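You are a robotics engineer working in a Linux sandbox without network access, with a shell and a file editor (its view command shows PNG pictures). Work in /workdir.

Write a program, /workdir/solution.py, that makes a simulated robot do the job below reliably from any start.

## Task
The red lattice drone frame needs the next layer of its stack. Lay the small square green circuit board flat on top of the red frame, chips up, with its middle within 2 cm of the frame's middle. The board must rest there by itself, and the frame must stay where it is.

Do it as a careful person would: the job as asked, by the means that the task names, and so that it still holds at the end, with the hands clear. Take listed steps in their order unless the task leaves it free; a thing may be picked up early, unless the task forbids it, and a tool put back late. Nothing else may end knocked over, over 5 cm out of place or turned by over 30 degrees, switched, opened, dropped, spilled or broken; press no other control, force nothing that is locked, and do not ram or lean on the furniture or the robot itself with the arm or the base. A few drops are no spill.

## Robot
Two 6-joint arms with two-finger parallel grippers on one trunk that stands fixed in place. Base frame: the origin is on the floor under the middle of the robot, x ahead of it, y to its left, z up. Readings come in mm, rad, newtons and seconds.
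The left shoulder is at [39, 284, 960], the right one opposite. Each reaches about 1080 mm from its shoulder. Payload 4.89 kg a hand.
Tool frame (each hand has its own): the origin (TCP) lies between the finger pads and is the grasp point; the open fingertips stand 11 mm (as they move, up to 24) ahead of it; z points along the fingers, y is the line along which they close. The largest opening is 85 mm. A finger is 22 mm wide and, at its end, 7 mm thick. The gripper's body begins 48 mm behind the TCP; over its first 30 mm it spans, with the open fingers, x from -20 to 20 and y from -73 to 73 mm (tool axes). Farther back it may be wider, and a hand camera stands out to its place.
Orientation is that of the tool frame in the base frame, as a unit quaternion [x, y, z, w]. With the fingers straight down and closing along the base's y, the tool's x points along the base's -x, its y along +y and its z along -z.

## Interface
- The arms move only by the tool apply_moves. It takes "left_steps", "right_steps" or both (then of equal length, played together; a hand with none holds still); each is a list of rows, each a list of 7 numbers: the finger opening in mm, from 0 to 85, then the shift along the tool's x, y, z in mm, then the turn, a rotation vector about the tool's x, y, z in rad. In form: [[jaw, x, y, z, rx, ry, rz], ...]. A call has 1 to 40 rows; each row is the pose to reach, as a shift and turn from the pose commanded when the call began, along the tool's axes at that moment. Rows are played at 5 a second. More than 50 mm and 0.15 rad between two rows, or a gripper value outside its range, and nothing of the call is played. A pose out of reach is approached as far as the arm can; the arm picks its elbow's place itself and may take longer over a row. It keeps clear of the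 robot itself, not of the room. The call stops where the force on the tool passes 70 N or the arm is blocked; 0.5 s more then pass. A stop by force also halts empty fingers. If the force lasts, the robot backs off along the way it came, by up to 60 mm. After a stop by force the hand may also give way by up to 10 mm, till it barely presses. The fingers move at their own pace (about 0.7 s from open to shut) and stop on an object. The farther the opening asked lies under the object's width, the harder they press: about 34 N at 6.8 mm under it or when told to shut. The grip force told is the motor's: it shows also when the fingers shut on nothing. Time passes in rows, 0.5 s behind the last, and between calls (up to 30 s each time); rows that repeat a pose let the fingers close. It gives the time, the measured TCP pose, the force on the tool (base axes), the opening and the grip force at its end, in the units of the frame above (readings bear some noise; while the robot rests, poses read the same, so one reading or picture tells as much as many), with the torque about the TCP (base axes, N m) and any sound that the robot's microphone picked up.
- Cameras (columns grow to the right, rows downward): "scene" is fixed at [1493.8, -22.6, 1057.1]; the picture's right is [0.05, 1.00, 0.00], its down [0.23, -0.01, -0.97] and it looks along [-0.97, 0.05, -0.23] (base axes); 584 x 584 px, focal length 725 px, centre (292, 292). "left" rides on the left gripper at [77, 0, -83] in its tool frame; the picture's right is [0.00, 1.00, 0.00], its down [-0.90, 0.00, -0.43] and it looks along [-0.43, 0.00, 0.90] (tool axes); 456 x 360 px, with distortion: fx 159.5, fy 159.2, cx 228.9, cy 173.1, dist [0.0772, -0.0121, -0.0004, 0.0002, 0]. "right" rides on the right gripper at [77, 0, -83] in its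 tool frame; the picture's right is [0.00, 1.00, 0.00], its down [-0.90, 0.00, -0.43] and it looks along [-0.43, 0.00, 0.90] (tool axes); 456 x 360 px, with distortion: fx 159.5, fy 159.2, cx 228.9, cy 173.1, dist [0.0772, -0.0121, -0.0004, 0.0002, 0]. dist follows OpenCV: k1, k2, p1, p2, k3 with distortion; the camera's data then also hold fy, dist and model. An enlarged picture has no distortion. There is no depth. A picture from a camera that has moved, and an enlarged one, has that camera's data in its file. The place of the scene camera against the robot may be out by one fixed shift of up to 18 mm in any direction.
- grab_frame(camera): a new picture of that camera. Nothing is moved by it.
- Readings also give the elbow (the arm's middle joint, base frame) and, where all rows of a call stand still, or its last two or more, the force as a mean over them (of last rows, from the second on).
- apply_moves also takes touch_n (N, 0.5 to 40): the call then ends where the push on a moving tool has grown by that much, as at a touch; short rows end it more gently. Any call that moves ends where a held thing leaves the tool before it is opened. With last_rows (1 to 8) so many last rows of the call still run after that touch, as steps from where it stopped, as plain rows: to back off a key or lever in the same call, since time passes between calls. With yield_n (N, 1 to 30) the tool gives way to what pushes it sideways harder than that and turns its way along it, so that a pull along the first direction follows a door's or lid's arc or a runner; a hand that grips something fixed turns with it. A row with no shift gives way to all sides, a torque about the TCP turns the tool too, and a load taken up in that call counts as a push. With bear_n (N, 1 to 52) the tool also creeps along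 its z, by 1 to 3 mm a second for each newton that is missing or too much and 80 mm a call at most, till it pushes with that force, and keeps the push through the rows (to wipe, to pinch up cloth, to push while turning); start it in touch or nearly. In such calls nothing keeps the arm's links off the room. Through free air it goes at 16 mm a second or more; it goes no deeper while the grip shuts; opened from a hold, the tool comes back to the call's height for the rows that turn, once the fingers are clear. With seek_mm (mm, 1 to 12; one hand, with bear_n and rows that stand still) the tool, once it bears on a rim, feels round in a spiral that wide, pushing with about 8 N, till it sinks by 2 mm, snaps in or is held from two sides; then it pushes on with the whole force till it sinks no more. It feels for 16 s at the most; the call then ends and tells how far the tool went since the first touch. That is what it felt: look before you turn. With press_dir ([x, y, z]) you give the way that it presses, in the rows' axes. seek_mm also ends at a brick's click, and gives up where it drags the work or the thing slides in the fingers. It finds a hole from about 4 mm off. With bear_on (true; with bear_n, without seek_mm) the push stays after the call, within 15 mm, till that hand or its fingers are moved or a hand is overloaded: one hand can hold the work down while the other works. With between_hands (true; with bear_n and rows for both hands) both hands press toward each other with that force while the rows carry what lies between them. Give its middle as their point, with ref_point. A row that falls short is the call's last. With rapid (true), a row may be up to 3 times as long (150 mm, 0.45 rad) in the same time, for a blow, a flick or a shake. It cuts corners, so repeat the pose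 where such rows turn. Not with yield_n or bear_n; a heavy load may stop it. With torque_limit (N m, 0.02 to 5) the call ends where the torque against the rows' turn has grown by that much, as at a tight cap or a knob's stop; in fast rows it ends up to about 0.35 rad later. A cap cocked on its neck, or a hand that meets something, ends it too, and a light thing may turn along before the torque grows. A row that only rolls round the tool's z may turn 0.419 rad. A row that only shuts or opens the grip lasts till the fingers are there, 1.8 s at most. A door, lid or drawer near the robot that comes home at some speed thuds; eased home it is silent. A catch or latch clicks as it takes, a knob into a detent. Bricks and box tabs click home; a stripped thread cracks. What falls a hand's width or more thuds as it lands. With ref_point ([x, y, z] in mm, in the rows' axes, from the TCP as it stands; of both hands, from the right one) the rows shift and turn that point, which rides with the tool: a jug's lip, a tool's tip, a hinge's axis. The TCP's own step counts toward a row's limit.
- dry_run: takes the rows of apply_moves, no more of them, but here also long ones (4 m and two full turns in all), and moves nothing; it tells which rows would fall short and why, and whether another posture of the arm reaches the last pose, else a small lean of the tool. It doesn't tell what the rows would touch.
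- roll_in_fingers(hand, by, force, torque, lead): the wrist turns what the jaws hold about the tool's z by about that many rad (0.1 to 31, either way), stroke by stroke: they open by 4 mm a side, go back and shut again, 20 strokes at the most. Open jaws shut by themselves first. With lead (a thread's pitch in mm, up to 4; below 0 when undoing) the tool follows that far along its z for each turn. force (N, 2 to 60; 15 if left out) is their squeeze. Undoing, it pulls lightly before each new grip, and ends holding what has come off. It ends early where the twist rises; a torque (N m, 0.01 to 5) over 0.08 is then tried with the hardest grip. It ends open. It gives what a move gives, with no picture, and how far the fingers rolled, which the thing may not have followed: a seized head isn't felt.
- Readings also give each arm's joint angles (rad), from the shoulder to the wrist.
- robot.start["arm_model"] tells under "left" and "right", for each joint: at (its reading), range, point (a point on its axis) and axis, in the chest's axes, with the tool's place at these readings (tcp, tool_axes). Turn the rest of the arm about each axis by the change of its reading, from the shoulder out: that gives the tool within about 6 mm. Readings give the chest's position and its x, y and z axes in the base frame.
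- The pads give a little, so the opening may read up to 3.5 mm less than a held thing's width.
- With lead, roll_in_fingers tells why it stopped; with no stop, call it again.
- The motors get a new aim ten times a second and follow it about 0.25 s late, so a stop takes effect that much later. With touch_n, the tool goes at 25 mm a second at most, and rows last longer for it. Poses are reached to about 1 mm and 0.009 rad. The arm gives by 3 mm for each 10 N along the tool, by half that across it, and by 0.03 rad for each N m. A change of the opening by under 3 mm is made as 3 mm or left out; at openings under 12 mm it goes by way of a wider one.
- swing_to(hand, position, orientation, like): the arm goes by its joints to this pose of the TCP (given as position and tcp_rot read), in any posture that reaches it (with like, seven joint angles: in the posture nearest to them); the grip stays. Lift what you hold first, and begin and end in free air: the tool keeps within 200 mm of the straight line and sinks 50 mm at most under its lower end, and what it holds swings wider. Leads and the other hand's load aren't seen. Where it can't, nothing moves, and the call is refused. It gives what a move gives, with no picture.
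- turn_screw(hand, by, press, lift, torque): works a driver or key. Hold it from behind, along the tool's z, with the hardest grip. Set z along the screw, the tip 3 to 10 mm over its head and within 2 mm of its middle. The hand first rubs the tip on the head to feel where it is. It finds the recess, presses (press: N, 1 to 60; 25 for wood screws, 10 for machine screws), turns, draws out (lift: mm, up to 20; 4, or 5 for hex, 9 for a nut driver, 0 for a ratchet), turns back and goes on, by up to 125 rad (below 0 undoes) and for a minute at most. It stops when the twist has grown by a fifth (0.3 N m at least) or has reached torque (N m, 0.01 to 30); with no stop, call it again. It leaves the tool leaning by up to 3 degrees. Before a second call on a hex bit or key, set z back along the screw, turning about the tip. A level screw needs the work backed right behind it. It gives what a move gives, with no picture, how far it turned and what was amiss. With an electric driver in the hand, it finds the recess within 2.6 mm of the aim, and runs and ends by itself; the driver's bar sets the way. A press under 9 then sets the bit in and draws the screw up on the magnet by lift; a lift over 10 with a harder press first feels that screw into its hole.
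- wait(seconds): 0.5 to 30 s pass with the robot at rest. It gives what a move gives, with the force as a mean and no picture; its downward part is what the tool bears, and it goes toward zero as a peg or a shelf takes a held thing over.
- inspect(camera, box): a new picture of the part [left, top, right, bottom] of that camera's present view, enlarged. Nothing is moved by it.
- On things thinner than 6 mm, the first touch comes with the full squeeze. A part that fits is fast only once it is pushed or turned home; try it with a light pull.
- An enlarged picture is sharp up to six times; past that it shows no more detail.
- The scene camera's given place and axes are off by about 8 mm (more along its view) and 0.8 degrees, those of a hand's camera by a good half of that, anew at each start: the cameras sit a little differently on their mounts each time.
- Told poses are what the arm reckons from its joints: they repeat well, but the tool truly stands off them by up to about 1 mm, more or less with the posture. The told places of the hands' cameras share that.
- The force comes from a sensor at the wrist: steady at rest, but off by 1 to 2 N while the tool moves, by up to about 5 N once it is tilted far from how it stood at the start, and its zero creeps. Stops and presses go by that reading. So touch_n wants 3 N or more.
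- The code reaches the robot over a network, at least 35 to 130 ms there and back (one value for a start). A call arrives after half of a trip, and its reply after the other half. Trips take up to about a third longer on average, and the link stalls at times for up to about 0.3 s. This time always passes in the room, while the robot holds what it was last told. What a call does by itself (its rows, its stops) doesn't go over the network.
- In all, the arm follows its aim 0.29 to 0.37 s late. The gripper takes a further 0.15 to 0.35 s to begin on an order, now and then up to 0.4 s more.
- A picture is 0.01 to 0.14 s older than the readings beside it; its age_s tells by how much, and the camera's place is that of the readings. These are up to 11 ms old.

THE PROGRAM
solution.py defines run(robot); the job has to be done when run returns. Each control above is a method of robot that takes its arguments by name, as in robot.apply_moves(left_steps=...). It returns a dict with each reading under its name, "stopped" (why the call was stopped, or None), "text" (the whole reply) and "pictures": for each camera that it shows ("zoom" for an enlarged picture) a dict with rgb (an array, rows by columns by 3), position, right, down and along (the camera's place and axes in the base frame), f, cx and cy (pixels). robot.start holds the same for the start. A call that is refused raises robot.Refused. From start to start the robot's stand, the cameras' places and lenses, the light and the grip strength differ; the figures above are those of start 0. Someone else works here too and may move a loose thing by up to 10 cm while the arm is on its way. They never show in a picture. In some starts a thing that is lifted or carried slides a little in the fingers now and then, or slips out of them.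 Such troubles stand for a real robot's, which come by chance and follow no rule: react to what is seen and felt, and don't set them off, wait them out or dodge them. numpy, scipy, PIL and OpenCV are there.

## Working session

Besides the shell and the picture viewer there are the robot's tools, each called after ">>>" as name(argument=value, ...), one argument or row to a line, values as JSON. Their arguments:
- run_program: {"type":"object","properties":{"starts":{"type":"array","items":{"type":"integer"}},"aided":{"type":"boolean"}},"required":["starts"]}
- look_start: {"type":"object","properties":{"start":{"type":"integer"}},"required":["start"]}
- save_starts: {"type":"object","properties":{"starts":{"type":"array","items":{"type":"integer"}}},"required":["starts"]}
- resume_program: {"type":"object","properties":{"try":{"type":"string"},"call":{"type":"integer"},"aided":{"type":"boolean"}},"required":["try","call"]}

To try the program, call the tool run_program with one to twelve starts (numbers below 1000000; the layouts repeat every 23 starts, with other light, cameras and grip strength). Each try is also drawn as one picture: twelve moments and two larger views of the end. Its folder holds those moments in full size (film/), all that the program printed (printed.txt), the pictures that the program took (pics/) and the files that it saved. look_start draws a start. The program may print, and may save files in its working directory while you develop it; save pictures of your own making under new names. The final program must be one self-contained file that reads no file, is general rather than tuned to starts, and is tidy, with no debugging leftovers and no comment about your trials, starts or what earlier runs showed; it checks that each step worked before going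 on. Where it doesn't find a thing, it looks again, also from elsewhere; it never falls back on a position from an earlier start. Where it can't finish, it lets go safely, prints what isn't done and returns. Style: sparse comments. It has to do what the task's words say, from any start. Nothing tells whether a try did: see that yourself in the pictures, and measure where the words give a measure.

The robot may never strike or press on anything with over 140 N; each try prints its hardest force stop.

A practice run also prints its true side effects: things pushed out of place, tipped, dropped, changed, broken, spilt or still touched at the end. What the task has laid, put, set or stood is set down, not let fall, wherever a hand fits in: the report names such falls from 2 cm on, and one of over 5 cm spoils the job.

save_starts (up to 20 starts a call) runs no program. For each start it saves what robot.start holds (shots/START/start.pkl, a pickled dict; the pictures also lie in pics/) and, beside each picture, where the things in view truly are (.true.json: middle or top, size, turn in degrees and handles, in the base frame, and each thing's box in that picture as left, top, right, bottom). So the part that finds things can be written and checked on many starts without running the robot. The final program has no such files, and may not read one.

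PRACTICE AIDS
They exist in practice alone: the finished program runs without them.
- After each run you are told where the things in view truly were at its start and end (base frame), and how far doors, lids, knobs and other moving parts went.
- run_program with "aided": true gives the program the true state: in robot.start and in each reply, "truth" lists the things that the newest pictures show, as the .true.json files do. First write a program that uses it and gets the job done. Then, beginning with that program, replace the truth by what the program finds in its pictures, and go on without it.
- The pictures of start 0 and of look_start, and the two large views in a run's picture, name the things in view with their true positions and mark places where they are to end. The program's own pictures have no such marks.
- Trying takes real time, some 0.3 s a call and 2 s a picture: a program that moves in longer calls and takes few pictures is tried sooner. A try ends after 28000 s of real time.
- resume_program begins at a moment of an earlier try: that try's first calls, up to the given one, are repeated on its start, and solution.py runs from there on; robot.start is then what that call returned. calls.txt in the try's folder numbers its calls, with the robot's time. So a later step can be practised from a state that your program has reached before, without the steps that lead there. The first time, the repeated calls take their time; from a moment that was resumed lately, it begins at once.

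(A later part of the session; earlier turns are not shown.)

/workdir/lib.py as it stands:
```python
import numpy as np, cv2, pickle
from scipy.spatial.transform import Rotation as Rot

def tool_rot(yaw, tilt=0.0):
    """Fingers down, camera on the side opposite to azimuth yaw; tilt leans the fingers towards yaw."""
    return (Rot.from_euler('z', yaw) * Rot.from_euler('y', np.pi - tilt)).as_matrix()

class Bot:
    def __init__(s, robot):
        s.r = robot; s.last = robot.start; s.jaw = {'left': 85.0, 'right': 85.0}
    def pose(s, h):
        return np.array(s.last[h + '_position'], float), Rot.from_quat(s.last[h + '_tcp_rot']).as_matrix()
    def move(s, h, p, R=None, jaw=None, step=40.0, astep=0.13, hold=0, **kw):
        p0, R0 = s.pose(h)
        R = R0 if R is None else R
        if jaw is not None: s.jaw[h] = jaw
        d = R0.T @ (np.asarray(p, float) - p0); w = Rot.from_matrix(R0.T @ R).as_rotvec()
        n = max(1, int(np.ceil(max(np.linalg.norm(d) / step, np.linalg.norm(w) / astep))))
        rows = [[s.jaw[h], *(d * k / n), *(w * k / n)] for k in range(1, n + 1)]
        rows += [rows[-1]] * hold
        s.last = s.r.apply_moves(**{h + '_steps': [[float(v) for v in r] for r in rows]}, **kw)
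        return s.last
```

View /workdir/my/a.png

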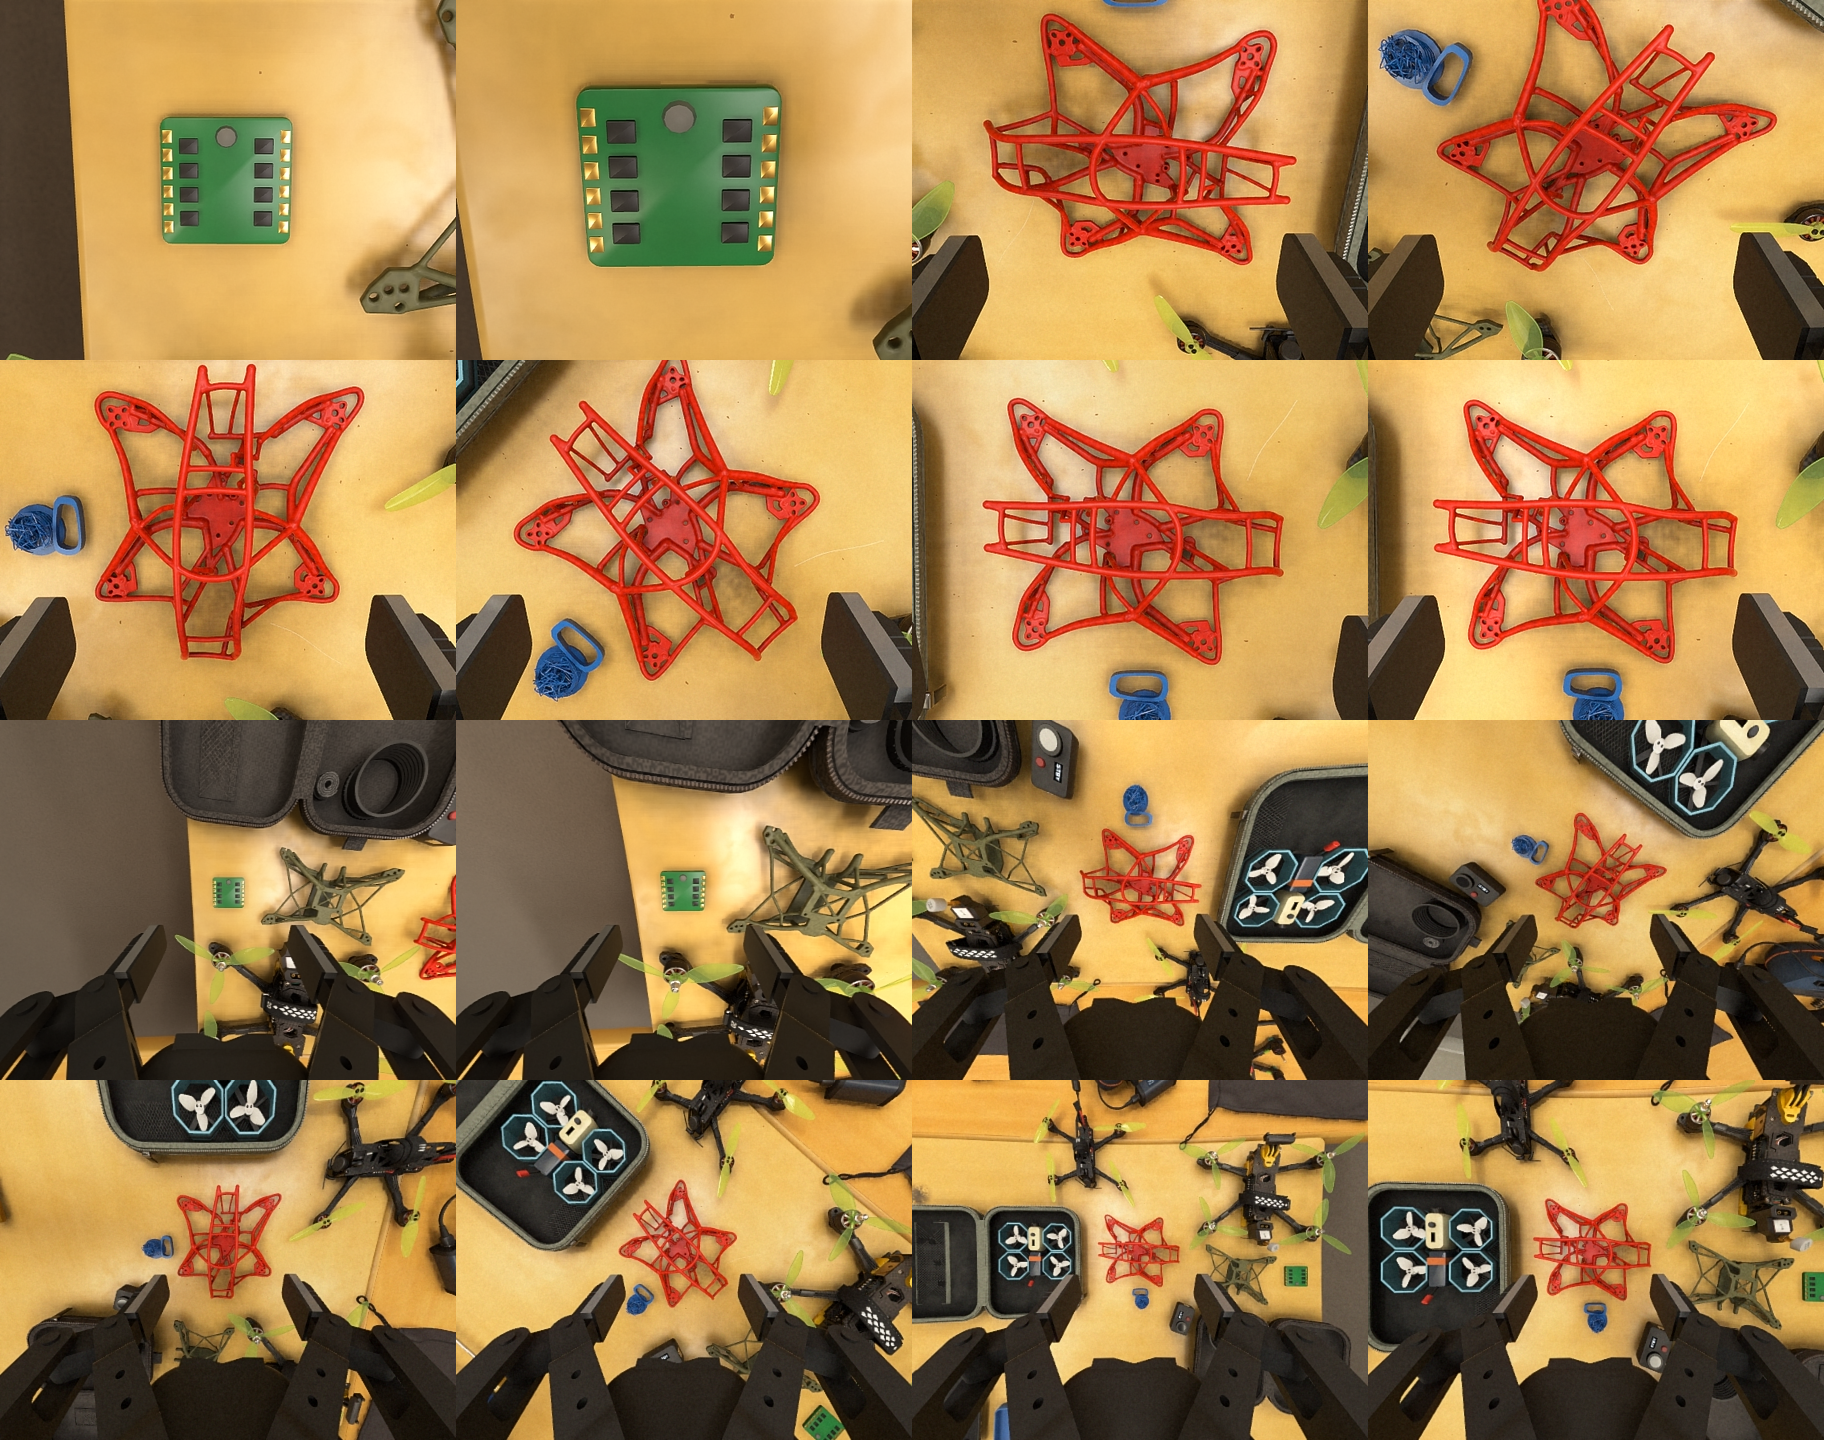

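```bash
cd /workdir; cat > ex2.py <<'E'
def run(robot):
    b = Bot(robot)
    T = {t['name']: t for t in robot.start['truth']}
    F = np.array(T['red printed frame']['centre']); B = np.array(T['speed controller board']['centre'])
    shots = []
    def shoot(h, tgt, half, tag=''):
        r = robot.grab_frame(camera=h)
        pic = r['pictures'][h]
        d = tgt - pic['position']
        u = pic['cx'] + pic['f'] * d @ pic['right'] / (d @ pic['along']); v = pic['cy'] + pic['f'] * d @ pic['down'] / (d @ pic['along'])
        w = half * pic['f'] / (d @ pic['along'])
        box = [int(max(0, u - w)), int(max(0, v - w)), int(min(456, u + w)), int(min(360, v + w))]
        z = robot.inspect(camera=h, box=box)
        shots.append(dict(h=h, tag=tag, pic=pic, zoom=z['pictures']['zoom'], pose=b.pose(h), truth=r.get('truth'), keys=list(r)))
    def view(h, tgt, dist, yaw, tilt, half=90):
        R = tool_rot(yaw, tilt)
        along = R @ np.array([-0.43, 0, 0.9])
        cam = tgt - dist * along
        p = cam - R @ np.array([77, 0, -83])
        r = b.move(h, p, R, hold=2)
        print(h, p.round(), r['stopped'], r[h + '_position'], r['time_s'])
        shoot(h, tgt, half, 'frame')
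    def rep(h, r, tag=''):
        print(tag, r['stopped'], r[h + '_position'], r[h + '_force'], r[h + '_grip_width'], r[h + '_grip_force'], r['time_s'])
    h = 'right'
    b.move(h, [500, -50, 900], tool_rot(0))
    for jaw in (85, 70, 60, 50, 42, 30, 0):
        b.move(h, [500, -50, 782], tool_rot(0), jaw=jaw, hold=3)
        r = b.move(h, [500, -50, 757], tool_rot(0), step=2, touch_n=4); rep(h, r, f'touch {jaw}')
        r = robot.wait(seconds=0.5); b.last = r; rep(h, r, '  wait')
        b.move(h, [500, -50, 790])
    b.move(h, [500, -50, 900], jaw=56)
    b.move(h, B + [0, 0, 120], tool_rot(0))
    r = b.move(h, B + [0, 0, 30], tool_rot(0), hold=2); rep(h, r)
    shoot(h, B, 45, 'pre')
    r = b.move(h, B + [0, 0, 10], tool_rot(0), step=2, touch_n=4); rep(h, r, 'touch')
    p = b.pose(h)[0]
    r = b.move(h, p + [0, 0, 2.5], hold=1); rep(h, r, 'up')
    r = b.move(h, b.pose(h)[0], jaw=36, hold=4); rep(h, r, 'close')
    shoot(h, B, 45, 'closed')
    r = b.move(h, b.pose(h)[0] + [0, 0, 30], step=10, hold=1); rep(h, r, 'lift')
    print([t for t in robot.grab_frame(camera='scene')['truth'] if 'board' in t['name']])
    shoot(h, B + [0, 0, 30], 45, 'held')
    r = b.move(h, p + [0, 0, -5], step=2, touch_n=4); rep(h, r, 'down')
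    r = b.move(h, b.pose(h)[0], jaw=56, hold=4); rep(h, r, 'open')
    r = b.move(h, b.pose(h)[0] + [0, 0, 100]); rep(h, r, 'up')
    b.move(h, [600, -300, 950], tool_rot(0))
    for yaw, tilt in [(0, 0.3), (0, 0), (0, -0.2), (-0.7, 0.3), (-0.7, -0.1), (-1.57, 0.3), (-1.57, 0), (-1.57, -0.44), (-2.3, -0.2), (-2.3, -0.8), (-3.14, -1.1), (-3.14, -0.75), (-3.14, -0.44), (-3.14, -0.15), (-3.9, -0.9), (-3.9, -0.3)]:
        view('left', F + [0, 0, 5], 235, yaw, tilt)
    pickle.dump(shots, open('ex2.pkl', 'wb'))
E
cat lib.py ex2.py > solution.py
```

```text
(no output)
```

>>> run_program(
  starts=[4],
  aided=true,
)

```text
start 4: the program ran to its end; ended at 102 s after 95 calls; force stops 0; side effects: none; picture: runs/005_start4/film.png
truly, at the start (base frame, mm): speed controller board middle [820.0, -100.0, 753.0], turned 0.0 degrees; red printed frame middle [875.0, 221.0, 769.0], turned 0.0 degrees; hex driver middle [570.0, 331.0, 759.0], turned 88.0 degrees; grey case zip middle [782.0, 335.0, 771.0], slid to -0.0 (shut 0.0, open 143.0); hex driver middle [535.0, 321.0, 759.0], turned 92.0 degrees; failed print middle [771.0, 220.0, 757.0], turned 0.0 degrees; black case lid middle [653.0, -91.0, 761.0], turned to 180.0 degrees (shut 0.0, open 180.0); black case zip middle [627.0, 121.0, 770.0], slid to 0.0 (shut 0.0, open 98.0); nut driver middle [500.0, 302.0, 759.0], turned 86.0 degrees; record button middle [735.0, 124.0, 771.0], slid to -0.0 (shut 0.0, open 2.0); rear right ducted propeller middle [846.0, 381.0, 780.0], turned to 0.0 degrees (shut 0.0, open 360.0); action camera middle [732.0, 134.0, 762.0], turned -20.0 degrees; ducted mini drone middle [869.0, 420.0, 783.0], turned -1.0 degrees; nut tray middle [525.0, 470.0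, 758.0], turned 0.0 degrees; grey case middle [853.0, 428.0, 767.0], turned 1.0 degrees; front right ducted propeller middle [901.0, 381.0, 780.0], turned to 0.0 degrees (shut 0.0, open 360.0)
truly, at the end (base frame, mm): speed controller board middle [820.0, -99.0, 753.0], turned 0.0 degrees; red printed frame middle [875.0, 221.0, 769.0], turned 0.0 degrees; propeller nut middle [921.0, 81.0, 787.0], turned 0.0 degrees; failed print middle [771.0, 220.0, 757.0], turned 0.0 degrees; anticlockwise green propeller middle [928.0, 68.0, 780.0], turned 0.0 degrees; front left yellow propeller middle [1010.0, 258.0, 767.0], turned to 0.0 degrees (shut 0.0, open 360.0); rear left motor middle [921.0, 81.0, 772.0], turned to -0.0 degrees (shut 0.0, open 360.0); grey case zip middle [782.0, 335.0, 771.0], slid to -0.0 (shut 0.0, open 143.0); front right ducted propeller middle [901.0, 381.0, 780.0], turned to 0.0 degrees (shut 0.0, open 360.0); rear right ducted propeller middle [846.0, 381.0, 780.0], turned to 0.0 degrees (shut 0.0, open 360.0); record button middle [735.0, 124.0, 771.0], slid to -0.0 (shut 0.0, open 2.0); action camera middle [732.0, 134.0, 762.0], turned -20.0 degrees; mini drone power button middle [905.0, 420.0, 794.0], slid to -0.0 (shut 0.0, open 2.0); ducted mini drone middle [869.0, 420.0, 783.0], turned -1.0 degrees; olive printed frame middle [824.0, 22.0, 762.0], turned 0.0 degrees; propeller nut middle [1054.0, 81.0, 787.0], turned 0.0 degrees
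truly, parts that move: grey case zip slides from 0 (shut) to 143 (open) mm: -0 at the start, -0 to -0 on the way, -0 at the end; black case lid turns from 0 (shut) to 180 (open) degrees: 180 at the start, 180 to 180 on the way, 180 at the end; black case zip slides from 0 (shut) to 98 (open) mm: 0 at the start, 0 to 0 on the way, 0 at the end; record button slides from 0 (shut) to 2 (open) mm: -0 at the start, -0 to -0 on the way, -0 at the end; rear right ducted propeller turns from 0 (shut) to 360 (open) degrees: 0 at the start, 0 to 0 on the way, 0 at the end; front right ducted propeller turns from 0 (shut) to 360 (open) degrees: 0 at the start, 0 to 0 on the way, 0 at the end; rear right motor turns from 0 (shut) to 360 (open) degrees: 0 at the start, 0 to 0 on the way, 0 at the end; rear left motor turns from 0 (shut) to 360 (open) degrees: -0 at the start, -0 to -0 on the way, -0 at the end
, 1.3] 42.3 0.0 30.6
  wait None [499.9, -50.0, 772.8] [-0.1, 0.4, 1.0] 42.3 0.0 31.7
touch 30 stopped in row 7 (right hand): the force on the tool changed by as much as was asked; the commanded pose now lies on the row's line, as far along as the tool got [500.1, -49.9, 773.7] [-0.6, 0.3, 0.6] 30.3 0.0 36.1
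  wait None [500.2, -49.8, 773.8] [-0.6, -0.2, 0.9] 30.3 0.1 37.2
touch 0 stopped in row 6 (right hand): the force on the tool changed by as much as was asked; the commanded pose now lies on the row's line, as far along as the tool got [499.8, -50.2, 774.1] [-0.1, 0.3, 0.8] 0.0 17.1 41.4
  wait None [499.8, -50.2, 774.1] [-0.3, 0.2, 0.4] 0.0 17.2 42.5
 None [819.8, -99.2, 783.6] [-0.1, 0.2, 0.4] 56.4 0.1 49.0
touch stopped in row 9 (right hand): the force on the tool changed by as much as was asked; the commanded pose now lies on the row's line, as far along as the tool got [819.9, -99.4, 770.1] [-0.6, 0.0, 1.0] 56.7 0.0 51.7
up None [820.2, -99.1, 771.9] [-0.7, 0.2, 0.0] 56.7 0.0 52.8
close None [820.0, -99.5, 772.8] [-0.1, 0.3, -0.2] 42.0 18.6 54.9
lift None [820.5, -100.1, 802.5] [0.2, -0.2, -0.2] 42.0 17.8 56.8
[{'name': 'speed controller board', 'centre': [820.0, -100.0, 782.0], 'size': [42.0, 42.0, 6.0], 'yaw': 0.0, 'tilt': 0, 'foot_top_z': [780.0, 785.0]}]
down stopped in row 18 (right hand): the force on the tool changed by as much as was asked; the commanded pose now lies on the row's line, as far along as the tool got [819.9, -99.4, 772.7] [-0.5, 0.1, 0.9] 42.0 18.8 61.3
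open None [819.9, -99.4, 772.7] [-0.5, 0.1, 0.7] 56.1 0.0 63.4
up None [819.4, -99.5, 872.4] [0.0, 0.3, -0.3] 56.1 0.0 64.7
left [814. 221. 890.] None [813.7, 221.9, 889.7] 69.4
left [851. 221. 902.] None [852.0, 220.6, 902.2] 71.3
left [877. 221. 905.] None [876.5, 221.4, 905.0] 73.0
left [828. 260. 890.] None [828.3, 260.3, 890.0] 75.7
left [867. 228. 904.] None [866.9, 227.7, 903.4] 77.8
left [875. 282. 890.] None [874.9, 282.0, 890.4] 80.7
left [875. 245. 902.] None [875.4, 245.2, 902.5] 82.6
left [875. 188. 901.] None [874.6, 187.9, 900.3] 84.7
left [874. 220. 905.] None [873.9, 219.0, 905.2] 87.2
left [825. 165. 881.] None [824.5, 165.4, 880.1] 89.5
left [771. 221. 854.] None [771.7, 219.5, 854.2] 92.3
left [805. 221. 884.] None [804.6, 218.8, 884.2] 94.3
left [842. 221. 901.] None [842.4, 221.5, 900.1] 96.4
left [880. 221. 905.] None [879.4, 221.7, 904.7] 99.2
left [813. 280. 873.] None [880.3, 220.7, 904.8] 101.1
left [864. 231. 904.] None [879.7, 219.9, 904.8] 102.2
```

```bash
cd /workdir; head -16 runs/005_start4/printed.txt | sed 's/stopped in row.*got//'; python3 -c "
import pickle,cv2,numpy as np
S=pickle.load(open('runs/005_start4/ex2.pkl','rb'))
print(S[0]['keys'])
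ims=[s['zoom']['rgb'][:,:,::-1] for s in S[:3]]+[S[2]['pic']['rgb'][:,:,::-1]]+[S[i]['zoom']['rgb'][:,:,::-1] for i in (3,6,8,12,13,14,15,16)]
cv2.imwrite('my/a.png',np.vstack([np.hstack(ims[r*4:r*4+4]) for r in range(3)]))
"
```

```text
touch 85  [499.9, -50.3, 761.1] [-0.4, -0.2, 1.0] 85.2 0.0 7.2
  wait None [499.9, -50.3, 761.1] [-0.2, -0.3, 0.6] 85.2 0.1 8.3
touch 70  [500.5, -49.6, 766.4] [-0.2, 0.2, 0.5] 70.5 0.0 13.4
  wait None [500.5, -49.6, 766.4] [-0.1, 0.0, 0.4] 70.5 0.1 14.5
touch 60  [500.2, -49.7, 769.1] [-0.8, 0.1, 1.3] 60.3 0.3 19.4
  wait None [500.2, -49.7, 769.1] [-0.4, -0.1, 1.1] 60.3 0.6 20.4
touch 50  [500.2, -49.9, 771.4] [-0.3, 0.1, 0.8] 50.4 0.0 25.1
  wait None [500.2, -49.8, 771.4] [-0.6, 0.0, 0.9] 50.4 0.0 26.2
touch 42  [499.9, -50.0, 772.8] [-0.1, 0.6, 1.3] 42.3 0.0 30.6
  wait None [499.9, -50.0, 772.8] [-0.1, 0.4, 1.0] 42.3 0.0 31.7
touch 30  [500.1, -49.9, 773.7] [-0.6, 0.3, 0.6] 30.3 0.0 36.1
  wait None [500.2, -49.8, 773.8] [-0.6, -0.2, 0.9] 30.3 0.1 37.2
touch 0  [499.8, -50.2, 774.1] [-0.1, 0.3, 0.8] 0.0 17.1 41.4
  wait None [499.8, -50.2, 774.1] [-0.3, 0.2, 0.4] 0.0 17.2 42.5
 None [819.8, -99.2, 783.6] [-0.1, 0.2, 0.4] 56.4 0.1 49.0
touch  [819.9, -99.4, 770.1] [-0.6, 0.0, 1.0] 56.7 0.0 51.7
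['stopped', 'text', 'taken', 'truth', 'pictures']
```

View /workdir/my/a.png

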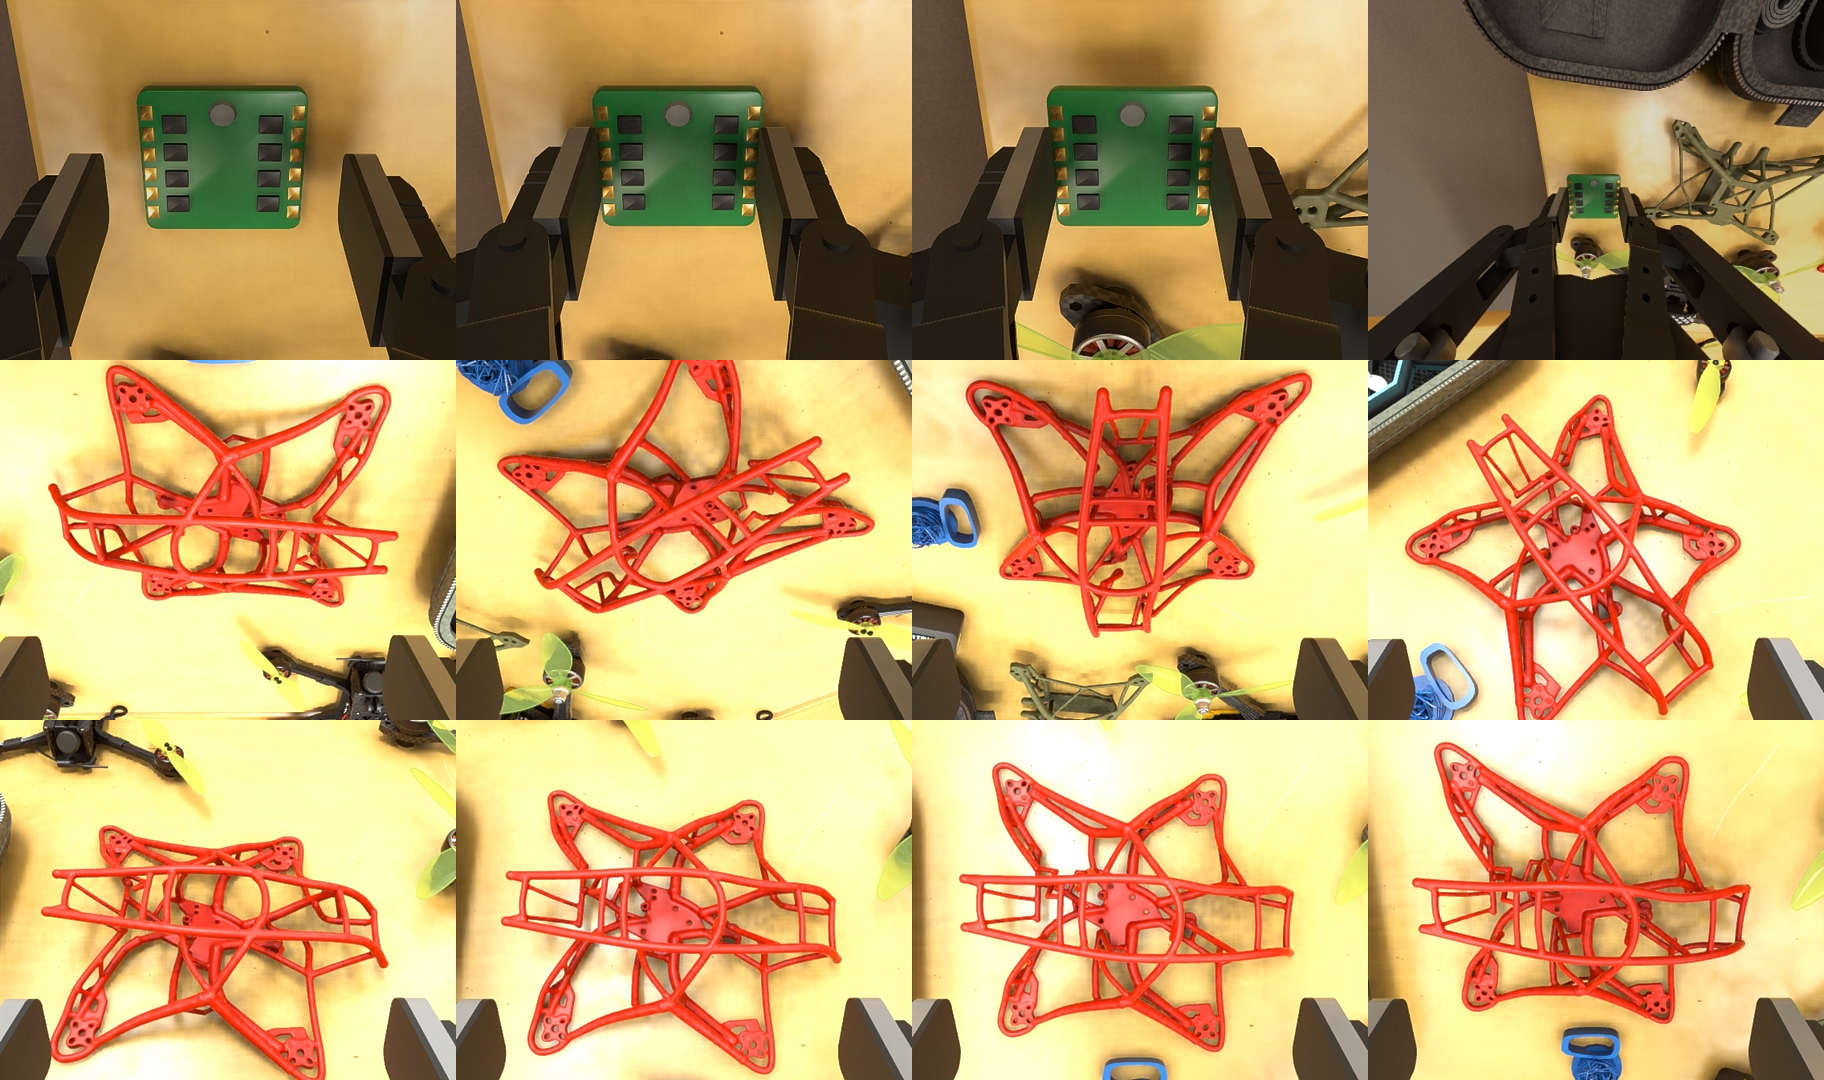

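```bash
cd /workdir; cat > carve.py <<'E'
import pickle,cv2,numpy as np
from scipy.spatial.transform import Rotation as Rot
from scipy.optimize import least_squares
from scipy import ndimage as ni
S=[s for s in pickle.load(open('runs/005_start4/ex2.pkl','rb')) if s['tag']=='frame'][:14]
def redmask(rgb):
    r,g,b=[rgb[...,i].astype(float) for i in range(3)]
    return ((r-g)/(r+10)>0.42)&(r>60)&(g-b<0.3*r)
V=[]
for s in S:
    z=s['zoom'];m=redmask(z['rgb'])
    sd=ni.distance_transform_edt(~m)-ni.distance_transform_edt(m)
    sd=np.where(m,sd+0.5,sd-0.5)
    V.append(dict(z=z,m=m,sd=sd.astype(np.float32),Rt=s['pose'][1]))
def proj(v,P,x):
    z=v['z'];C=np.array([z['right'],z['down'],z['along']]).T
    dR=v['Rt']@Rot.from_rotvec(x[3:6]).as_matrix()@v['Rt'].T
    q=(P-(z['position']+v['Rt']@x[:3]))@(dR@C)
    return z['cx']+z['f']*q[:,0]/q[:,2]-0.5,z['cy']+z['f']*q[:,1]/q[:,2]-0.5
if __name__=='__main__':
    # feature tracks between rectified views
    sift=cv2.SIFT_create(contrastThreshold=0.01)
    gx,gy=np.meshgrid(np.arange(775,975,0.33),np.arange(121,321,0.33))
    M=[]
    for zz in (755,785):
      K=[]
      for v in V:
        u,w=proj(v,np.c_[gx.ravel(),gy.ravel(),np.full(gx.size,zz)],np.zeros(6))
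        U=u.reshape(gx.shape).astype(np.float32);W=w.reshape(gx.shape).astype(np.float32)
        im=cv2.remap(v['z']['rgb'][...,1],U,W,cv2.INTER_CUBIC)
        mk=cv2.dilate(cv2.remap(v['m'].astype(np.uint8),U,W,0),np.ones((15,15)))
        k,d=sift.detectAndCompute(im,mk)
        p=np.array([a.pt for a in k]);uv=np.c_[ni.map_coordinates(U,p[:,::-1].T,order=1),ni.map_coordinates(W,p[:,::-1].T,order=1)]
        K.append((p,uv,d,np.array([a.size for a in k])))
      for i in range(len(V)):
        for j in range(i):
            for a,b in cv2.BFMatcher().knnMatch(K[i][2],K[j][2],k=2):
                if a.distance<0.6*b.distance and np.linalg.norm(K[i][0][a.queryIdx]-K[j][0][a.trainIdx])<60 and K[i][3][a.queryIdx]<14:
                    M.append((i,j,*K[i][1][a.queryIdx],*K[j][1][a.trainIdx]))
    M=np.array(M);print(len(M))
    def rays(idx,uv,x):
        O=[];D=[]
        for k,v in enumerate(V):
            z=v['z'];C=np.array([z['right'],z['down'],z['along']]).T
            dR=v['Rt']@Rot.from_rotvec(x[3:6]).as_matrix()@v['Rt'].T
            O.append(z['position']+v['Rt']@x[:3]);D.append(dR@C@np.array([[1/z['f'],0,(0.5-z['cx'])/z['f']],[0,1/z['f'],(0.5-z['cy'])/z['f']],[0,0,1]]))
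        O=np.array(O)[idx];d=np.einsum('nij,nj->ni',np.array(D)[idx],np.c_[uv,np.ones(len(uv))])
        return O,d/np.linalg.norm(d,axis=1)[:,None]
    def res(x):
        o1,d1=rays(M[:,0].astype(int),M[:,2:4],x);o2,d2=rays(M[:,1].astype(int),M[:,4:6],x)
        n=np.cross(d1,d2);n/=np.linalg.norm(n,axis=1)[:,None]
        return np.r_[((o1-o2)*n).sum(1),x[:3]*0.05,x[3:]*20]
    r=least_squares(res,np.zeros(6),loss='soft_l1',f_scale=0.3,x_scale=[1,1,1,.01,.01,.01])
    r=least_squares(res,r.x,loss='cauchy',f_scale=0.3,x_scale=[1,1,1,.01,.01,.01])
    print(r.x,np.median(abs(res(np.zeros(6)))),np.median(abs(r.fun)))
    x=r.x
    X,Y,Z=np.meshgrid(np.arange(785,965,.5),np.arange(126,316,.5),np.arange(744,800,.5),indexing='ij')
    P=np.c_[X.ravel(),Y.ravel(),Z.ravel()].astype(np.float32)
    idx=np.arange(len(P));cost=np.zeros(len(P),np.float32)
    for v in V:
        u,w=proj(v,P[idx],x)
        d=ni.map_coordinates(v['sd'],[w,u],order=1,cval=0)
        cost[idx]+=np.clip(d,0,2)
        idx=idx[cost[idx]<2.5]
    H=np.zeros(len(P),bool);H[idx]=1;H=H.reshape(X.shape)
    np.savez_compressed('my/hull.npz',H=H,x=x)
E
time python3 carve.py
cat > showhull.py <<'E'
import numpy as np,cv2
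H=np.load('my/hull.npz')['H']
zs=np.arange(744,800,.5)
top=np.where(H,zs,0).max(2)
im=cv2.applyColorMap(np.clip((top-750)/42*255,0,255).astype(np.uint8),cv2.COLORMAP_TURBO);im[top==0]=255
im2=cv2.applyColorMap(np.clip((top-780)/12*255,0,255).astype(np.uint8),cv2.COLORMAP_TURBO);im2[top==0]=255
side=np.dstack([255-255*H[140:220].any(0).T[::-1].astype(np.uint8)]*3)
fr=np.dstack([255-255*H[:,150:230].any(1).T[::-1].astype(np.uint8)]*3);fr=np.pad(fr,((0,0),(10,10),(0,0)))
o=cv2.resize(np.vstack([np.hstack([im,im2]),np.hstack([side,fr])]),None,fx=2.2,fy=2.2,interpolation=0)
cv2.imwrite('my/a.png',o)
ii=np.argwhere(H);print(ii.min(0)*.5+[785,126,744],ii.max(0)*.5+[785,126,744])
E
python3 showhull.py
```

```text
3283
[-1.16669025e+01  2.89489853e+00  2.95864834e+01 -7.64784872e-03
 -2.81309537e-03  9.26659694e-03] 2.463281157524788 0.1381908143076358
[785. 126. 744.] [943.5 315.5 799.5]
real	0m9.875s
user	0m14.818s
sys	0m1.856s
```

View /workdir/my/a.png

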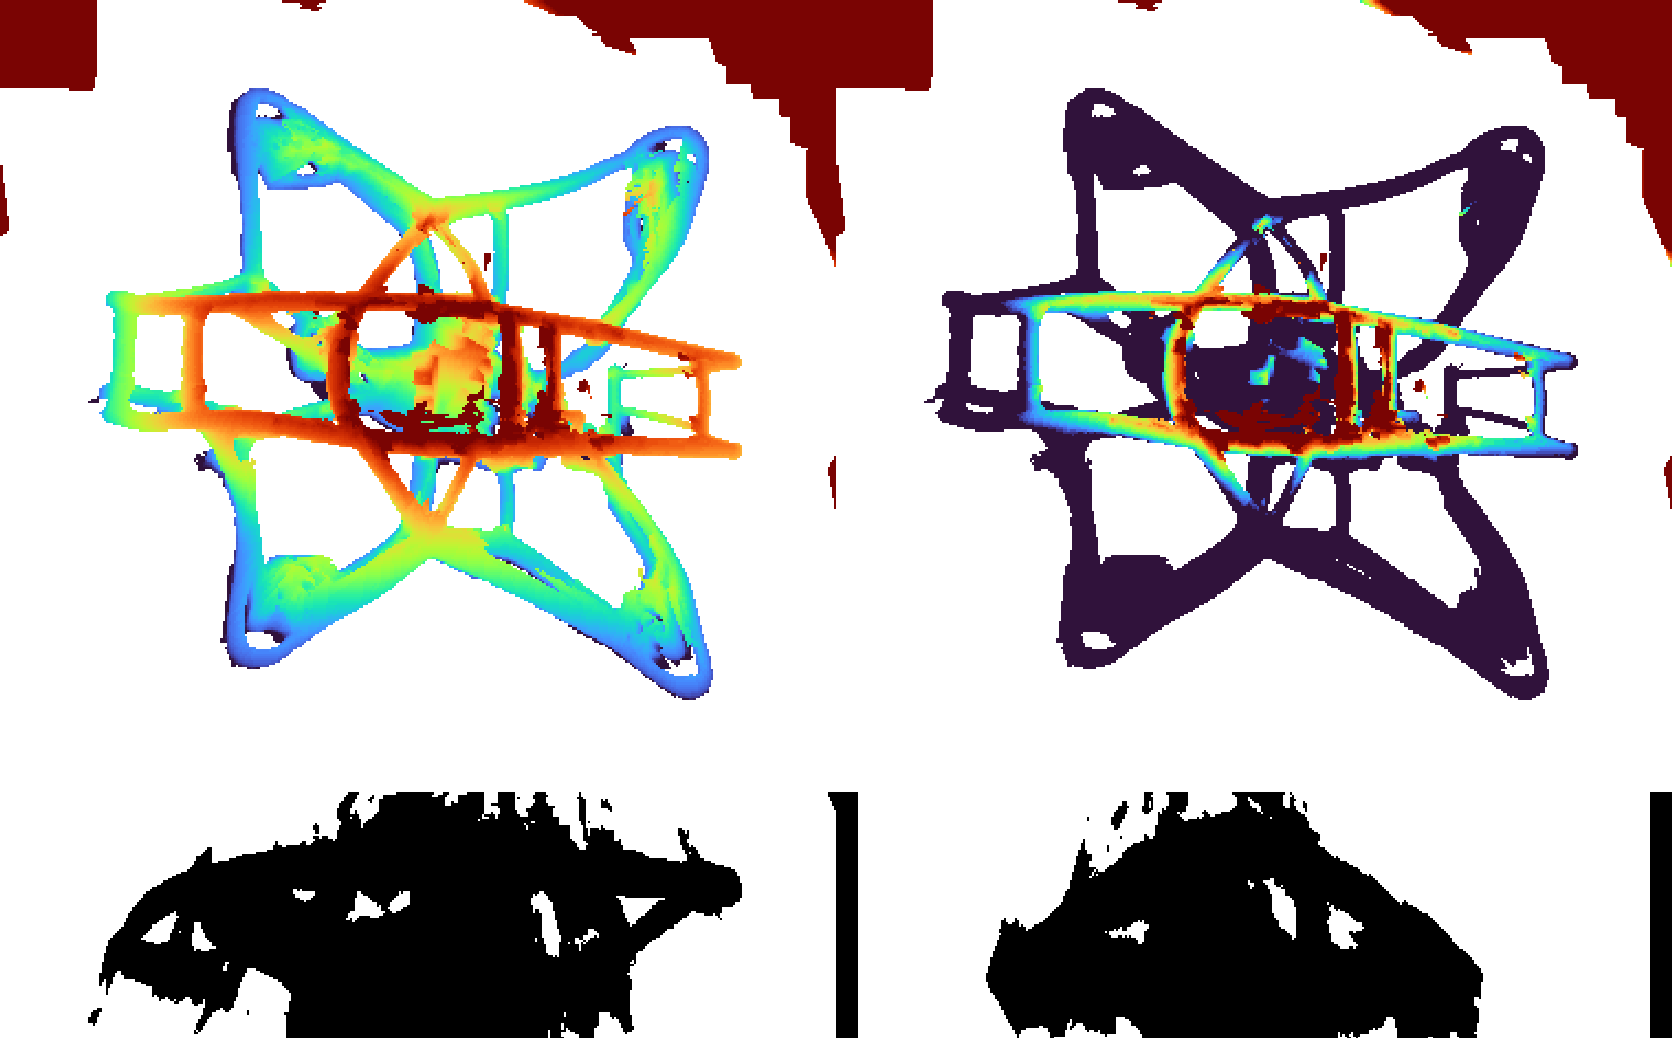

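```bash
cd /workdir; sed -i 's/return np.r_\[((o1-o2)\*n).sum(1),x\[:3\]\*0.05,x\[3:\]\*20\]/return np.r_[((o1-o2)*n).sum(1),x[:3]*0.05,x[3:]*20,(x[:3]@[-.43,0,.9]-ALONG)*1000]/; s/^S=\[/import sys\nALONG=float(sys.argv[1]) if len(sys.argv)>1 else 0\nS=[/; s/order=1,cval=0)/order=1,cval=0.5)/' carve.py; sed -i "s/r=least_squares(res,np.zeros(6)/r=least_squares(res,np.r_[-.43*ALONG,0,.9*ALONG,0,0,0]/" carve.py; python3 carve.py 0; python3 showhull.py
```

```text
3283
[ 2.42545039e+00  3.24746374e+00  1.15882699e+00 -5.60982872e-03
 -3.12984890e-03  3.74701930e-03] 2.462700478919099 0.15535690425982207
[794.5 134.  744. ] [953.5 305.5 799.5]
```

View /workdir/my/a.png

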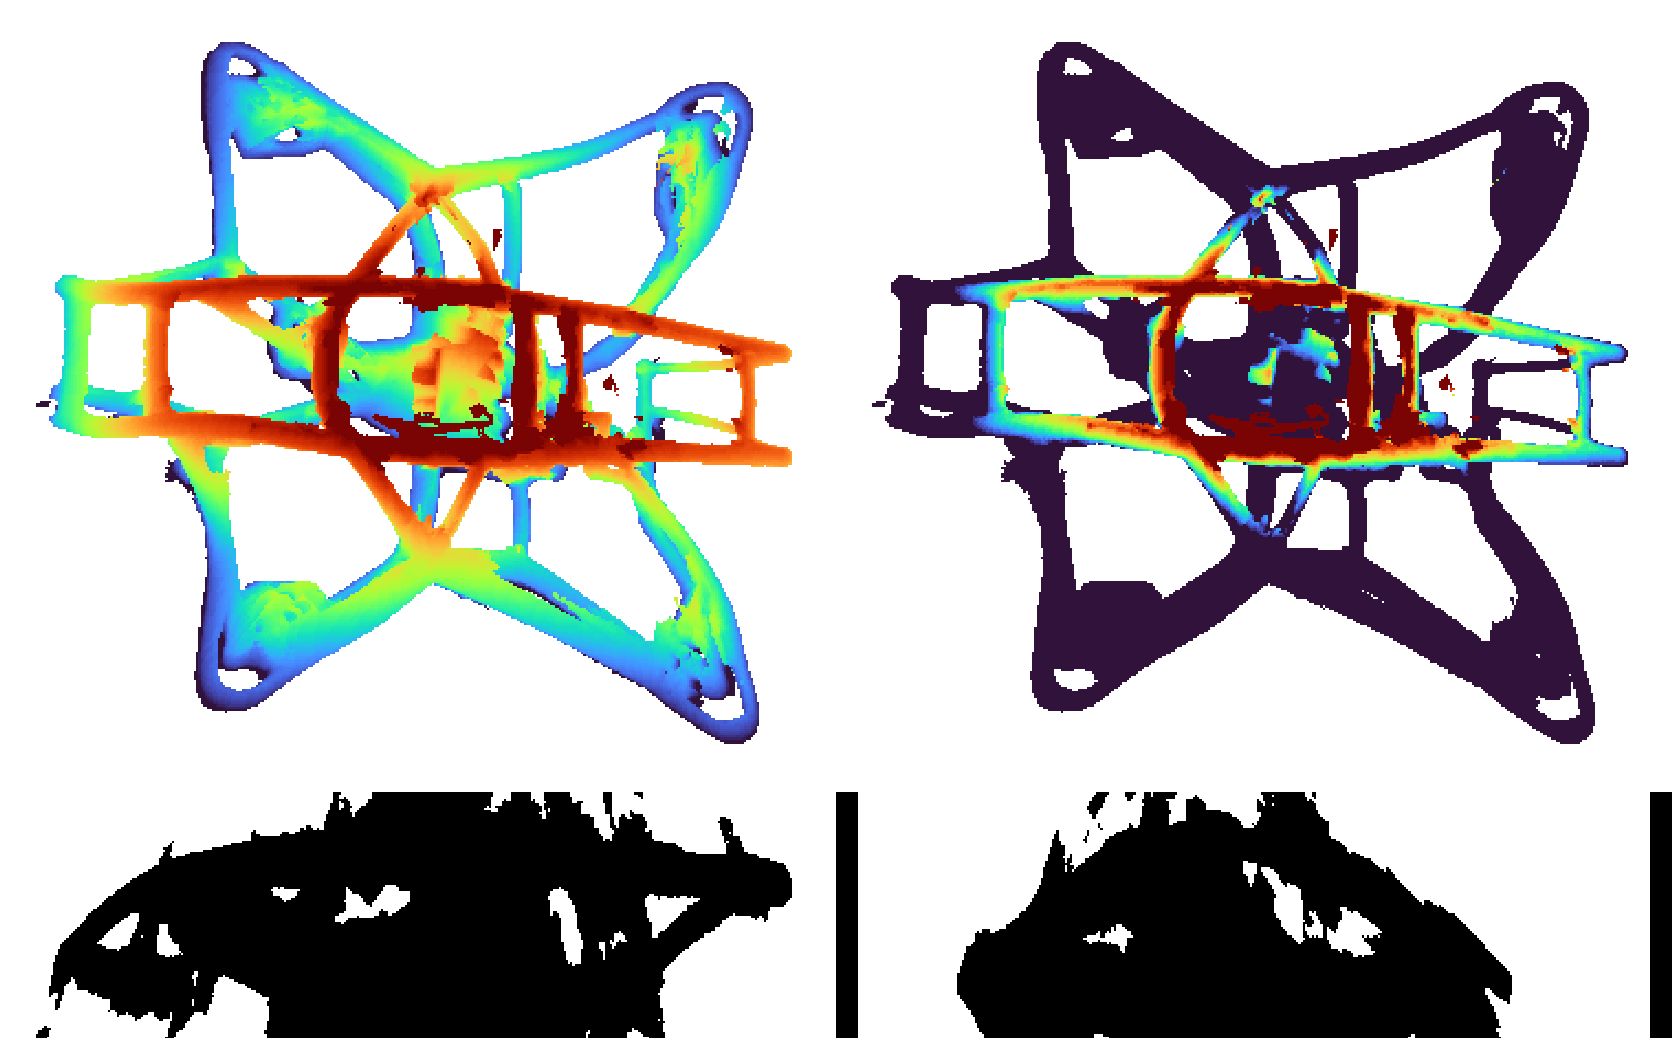

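```bash
cd /workdir; python3 carve.py -2.5; python3 showhull.py; cat > fit.py <<'E'
import sys; sys.argv=sys.argv[:1]
from carve import *
x=np.load('my/hull.npz')['x']
T=[
 ([(65,285,768),(110,290,778),(160,290,784),(250,287,787),(350,287,788),(430,290,788),(520,300,788),(650,325,786),(780,352,783)],2.3),
 ([(65,425,768),(110,425,778),(160,425,784),(250,432,787),(350,445,788),(430,452,788),(520,456,788),(650,457,786),(780,457,783)],2.3),
 ([(428,192,773),(388,237,782),(350,287,787),(330,330,789),(325,370,789),(332,410,789),(352,448,787),(385,495,782),(428,550,773)],2.2),
 ([(523,305,787),(522,378,787),(521,452,787)],1.9),
 ([(570,315,787),(570,385,787),(570,452,787)],1.7),
 ([(160,295,783),(157,420,783)],1.9),
 ([(75,290,769),(72,420,769)],1.9),
 ([(750,350,783),(750,453,783)],1.6),
 ([(428,185,772),(330,118,763),(245,52,754),(215,65,753),(220,150,755),(228,255,762)],2.1),
 ([(428,185,772),(520,168,767),(600,145,762),(680,100,755),(720,90,753),(745,115,753),(725,190,758),(680,270,766)],2.1),
 ([(428,555,772),(340,625,763),(250,700,754),(208,695,753),(215,600,756),(215,520,762),(190,450,770)],2.1),
 ([(428,555,772),(520,600,767),(620,660,760),(725,733,753),(750,715,753),(728,620,758),(680,530,766)],2.1),
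]
T=[(np.array([(875+(785+r/4.4-874)*1.01,221+(126+c/4.4-221)*1.01,z) for c,r,z in p]),rad) for p,rad in T]
n=np.cumsum([0]+[len(p) for p,_ in T]);V0=np.vstack([p for p,_ in T])
W=[];RAD=[];TAN=np.zeros_like(V0)
for k,(p,rad) in enumerate(T):
    g=np.gradient(p,axis=0);TAN[n[k]:n[k+1]]=g/np.linalg.norm(g,axis=1)[:,None]
    for i in range(len(p)-1):
        m=int(np.linalg.norm(p[i+1]-p[i])/1.5)+1
        for t in (np.arange(m)+.5)/m:
            w=np.zeros(len(V0));w[n[k]+i]=1-t;w[n[k]+i+1]=t;W.append(w);RAD.append(rad)
W=np.array(W);RAD=np.array(RAD)
def res(a,extra=0.3):
    Vv=V0+a.reshape(-1,3);P=W@Vv;out=[]
    for v in V:
        u,w=proj(v,P,x);z=v['z'];sc=((P-z['position'])@z['along'])/z['f']
        d=ni.map_coordinates(v['sd'],[w,u],order=1,cval=-20)*sc
        out.append(np.clip(d+RAD+extra,0,None))
    return np.r_[np.concatenate(out),a*0.1,(a.reshape(-1,3)*TAN).sum(1)*3]
r=least_squares(res,np.zeros(V0.size),loss='soft_l1',f_scale=1,diff_step=None,max_nfev=40,verbose=1)
Vv=V0+r.x.reshape(-1,3)
np.set_printoptions(suppress=True,linewidth=200)
model=[]
for k in range(len(T)):
    p=Vv[n[k]:n[k+1]]-[875,221,750];model.append(p);print(T[k][1],p.round(1).tolist())
pickle.dump(model,open('my/model.pkl','wb'))
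ims=[]
for i in (0,3,5,9,10,12):
    v=V[i];im=cv2.resize(v['z']['rgb'][...,::-1],None,fx=1.4,fy=1.4,interpolation=cv2.INTER_CUBIC)
    for p in model:
        u,w=proj(v,p+[875,221,750],x);cv2.polylines(im,[((np.c_[u,w]+.5)*1.4*16-8).astype(np.int32)],False,(255,255,0),1,cv2.LINE_AA,4)
    ims.append(im)
cv2.imwrite('my/a.png',np.vstack([np.hstack(ims[:3]),np.hstack(ims[3:])]))
E
time python3 fit.py
```

```text
3283
[ 3.52689305e+00  3.27631863e+00 -1.09270591e+00 -5.50237214e-03
 -3.09999959e-03  3.45044632e-03] 2.4645585588144225 0.15822772854941336
[793.5 133.  744. ] [954.5 306.5 799.5]
Both `ftol` and `xtol` termination conditions are satisfied.
Function evaluations 35, initial cost 9.7633e+03, final cost 2.9983e+03, first-order optimality 2.04e+01.
2.3 [[-24.9, -78.9, 16.1], [-23.7, -69.9, 26.9], [-24.2, -58.5, 32.0], [-25.4, -38.5, 34.6], [-25.5, -15.5, 36.2], [-25.5, 2.7, 33.5], [-21.3, 23.5, 36.9], [-16.5, 53.7, 31.0], [-9.8, 82.7, 30.2]]
2.3 [[6.4, -78.5, 15.2], [7.0, -68.7, 25.1], [6.5, -58.0, 29.1], [6.8, -38.4, 34.2], [11.6, -15.0, 35.7], [12.5, 2.7, 36.0], [13.6, 23.6, 32.4], [12.4, 53.3, 32.5], [13.3, 82.6, 29.3]]
2.2 [[-46.4, 1.6, 22.8], [-35.6, -7.9, 31.6], [-24.4, -17.0, 35.8], [-14.0, -21.3, 35.9], [-5.0, -21.9, 36.7], [4.1, -20.5, 36.5], [12.2, -13.2, 37.3], [23.0, -7.3, 29.4], [36.0, 1.5, 21.7]]
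1.9 [[-19.7, 24.3, 34.6], [-3.4, 25.2, 34.9], [13.8, 23.1, 33.4]]
1.7 [[-17.7, 36.3, 30.4], [-1.4, 35.5, 36.1], [14.0, 34.5, 35.5]]
1.9 [[-22.3, -59.9, 31.3], [6.3, -59.6, 30.8]]
1.9 [[-23.4, -78.1, 15.4], [6.3, -79.9, 15.0]]
1.6 [[-9.0, 75.2, 30.6], [14.2, 75.2, 30.0]]
2.1 [[-49.1, 4.9, 18.0], [-62.9, -18.9, 9.6], [-79.6, -39.4, 1.0], [-78.1, -46.8, 1.4], [-54.9, -46.0, 2.3], [-29.7, -43.7, 9.7]]
2.1 [[-48.5, -1.1, 16.7], [-52.2, 22.7, 15.0], [-57.3, 41.5, 6.9], [-67.3, 60.0, 0.9], [-71.7, 70.2, 2.3], [-64.6, 75.3, -0.4], [-45.7, 69.4, 7.4], [-28.9, 59.2, 15.5]]
2.1 [[38.3, 1.9, 21.1], [53.2, -17.3, 9.3], [70.2, -39.9, -0.8], [68.1, -49.3, 0.0], [46.3, -46.6, -0.3], [29.5, -45.0, 9.7], [14.7, -52.0, 22.4]]
2.1 [[35.8, 2.9, 21.7], [47.8, 22.9, 13.0], [59.9, 46.6, 3.9], [78.0, 70.5, -1.0], [74.0, 76.9, 0.3], [52.1, 70.8, 6.6], [31.5, 60.1, 14.9]]
real	0m13.328s
user	0m21.729s
sys	0m0.227s
```

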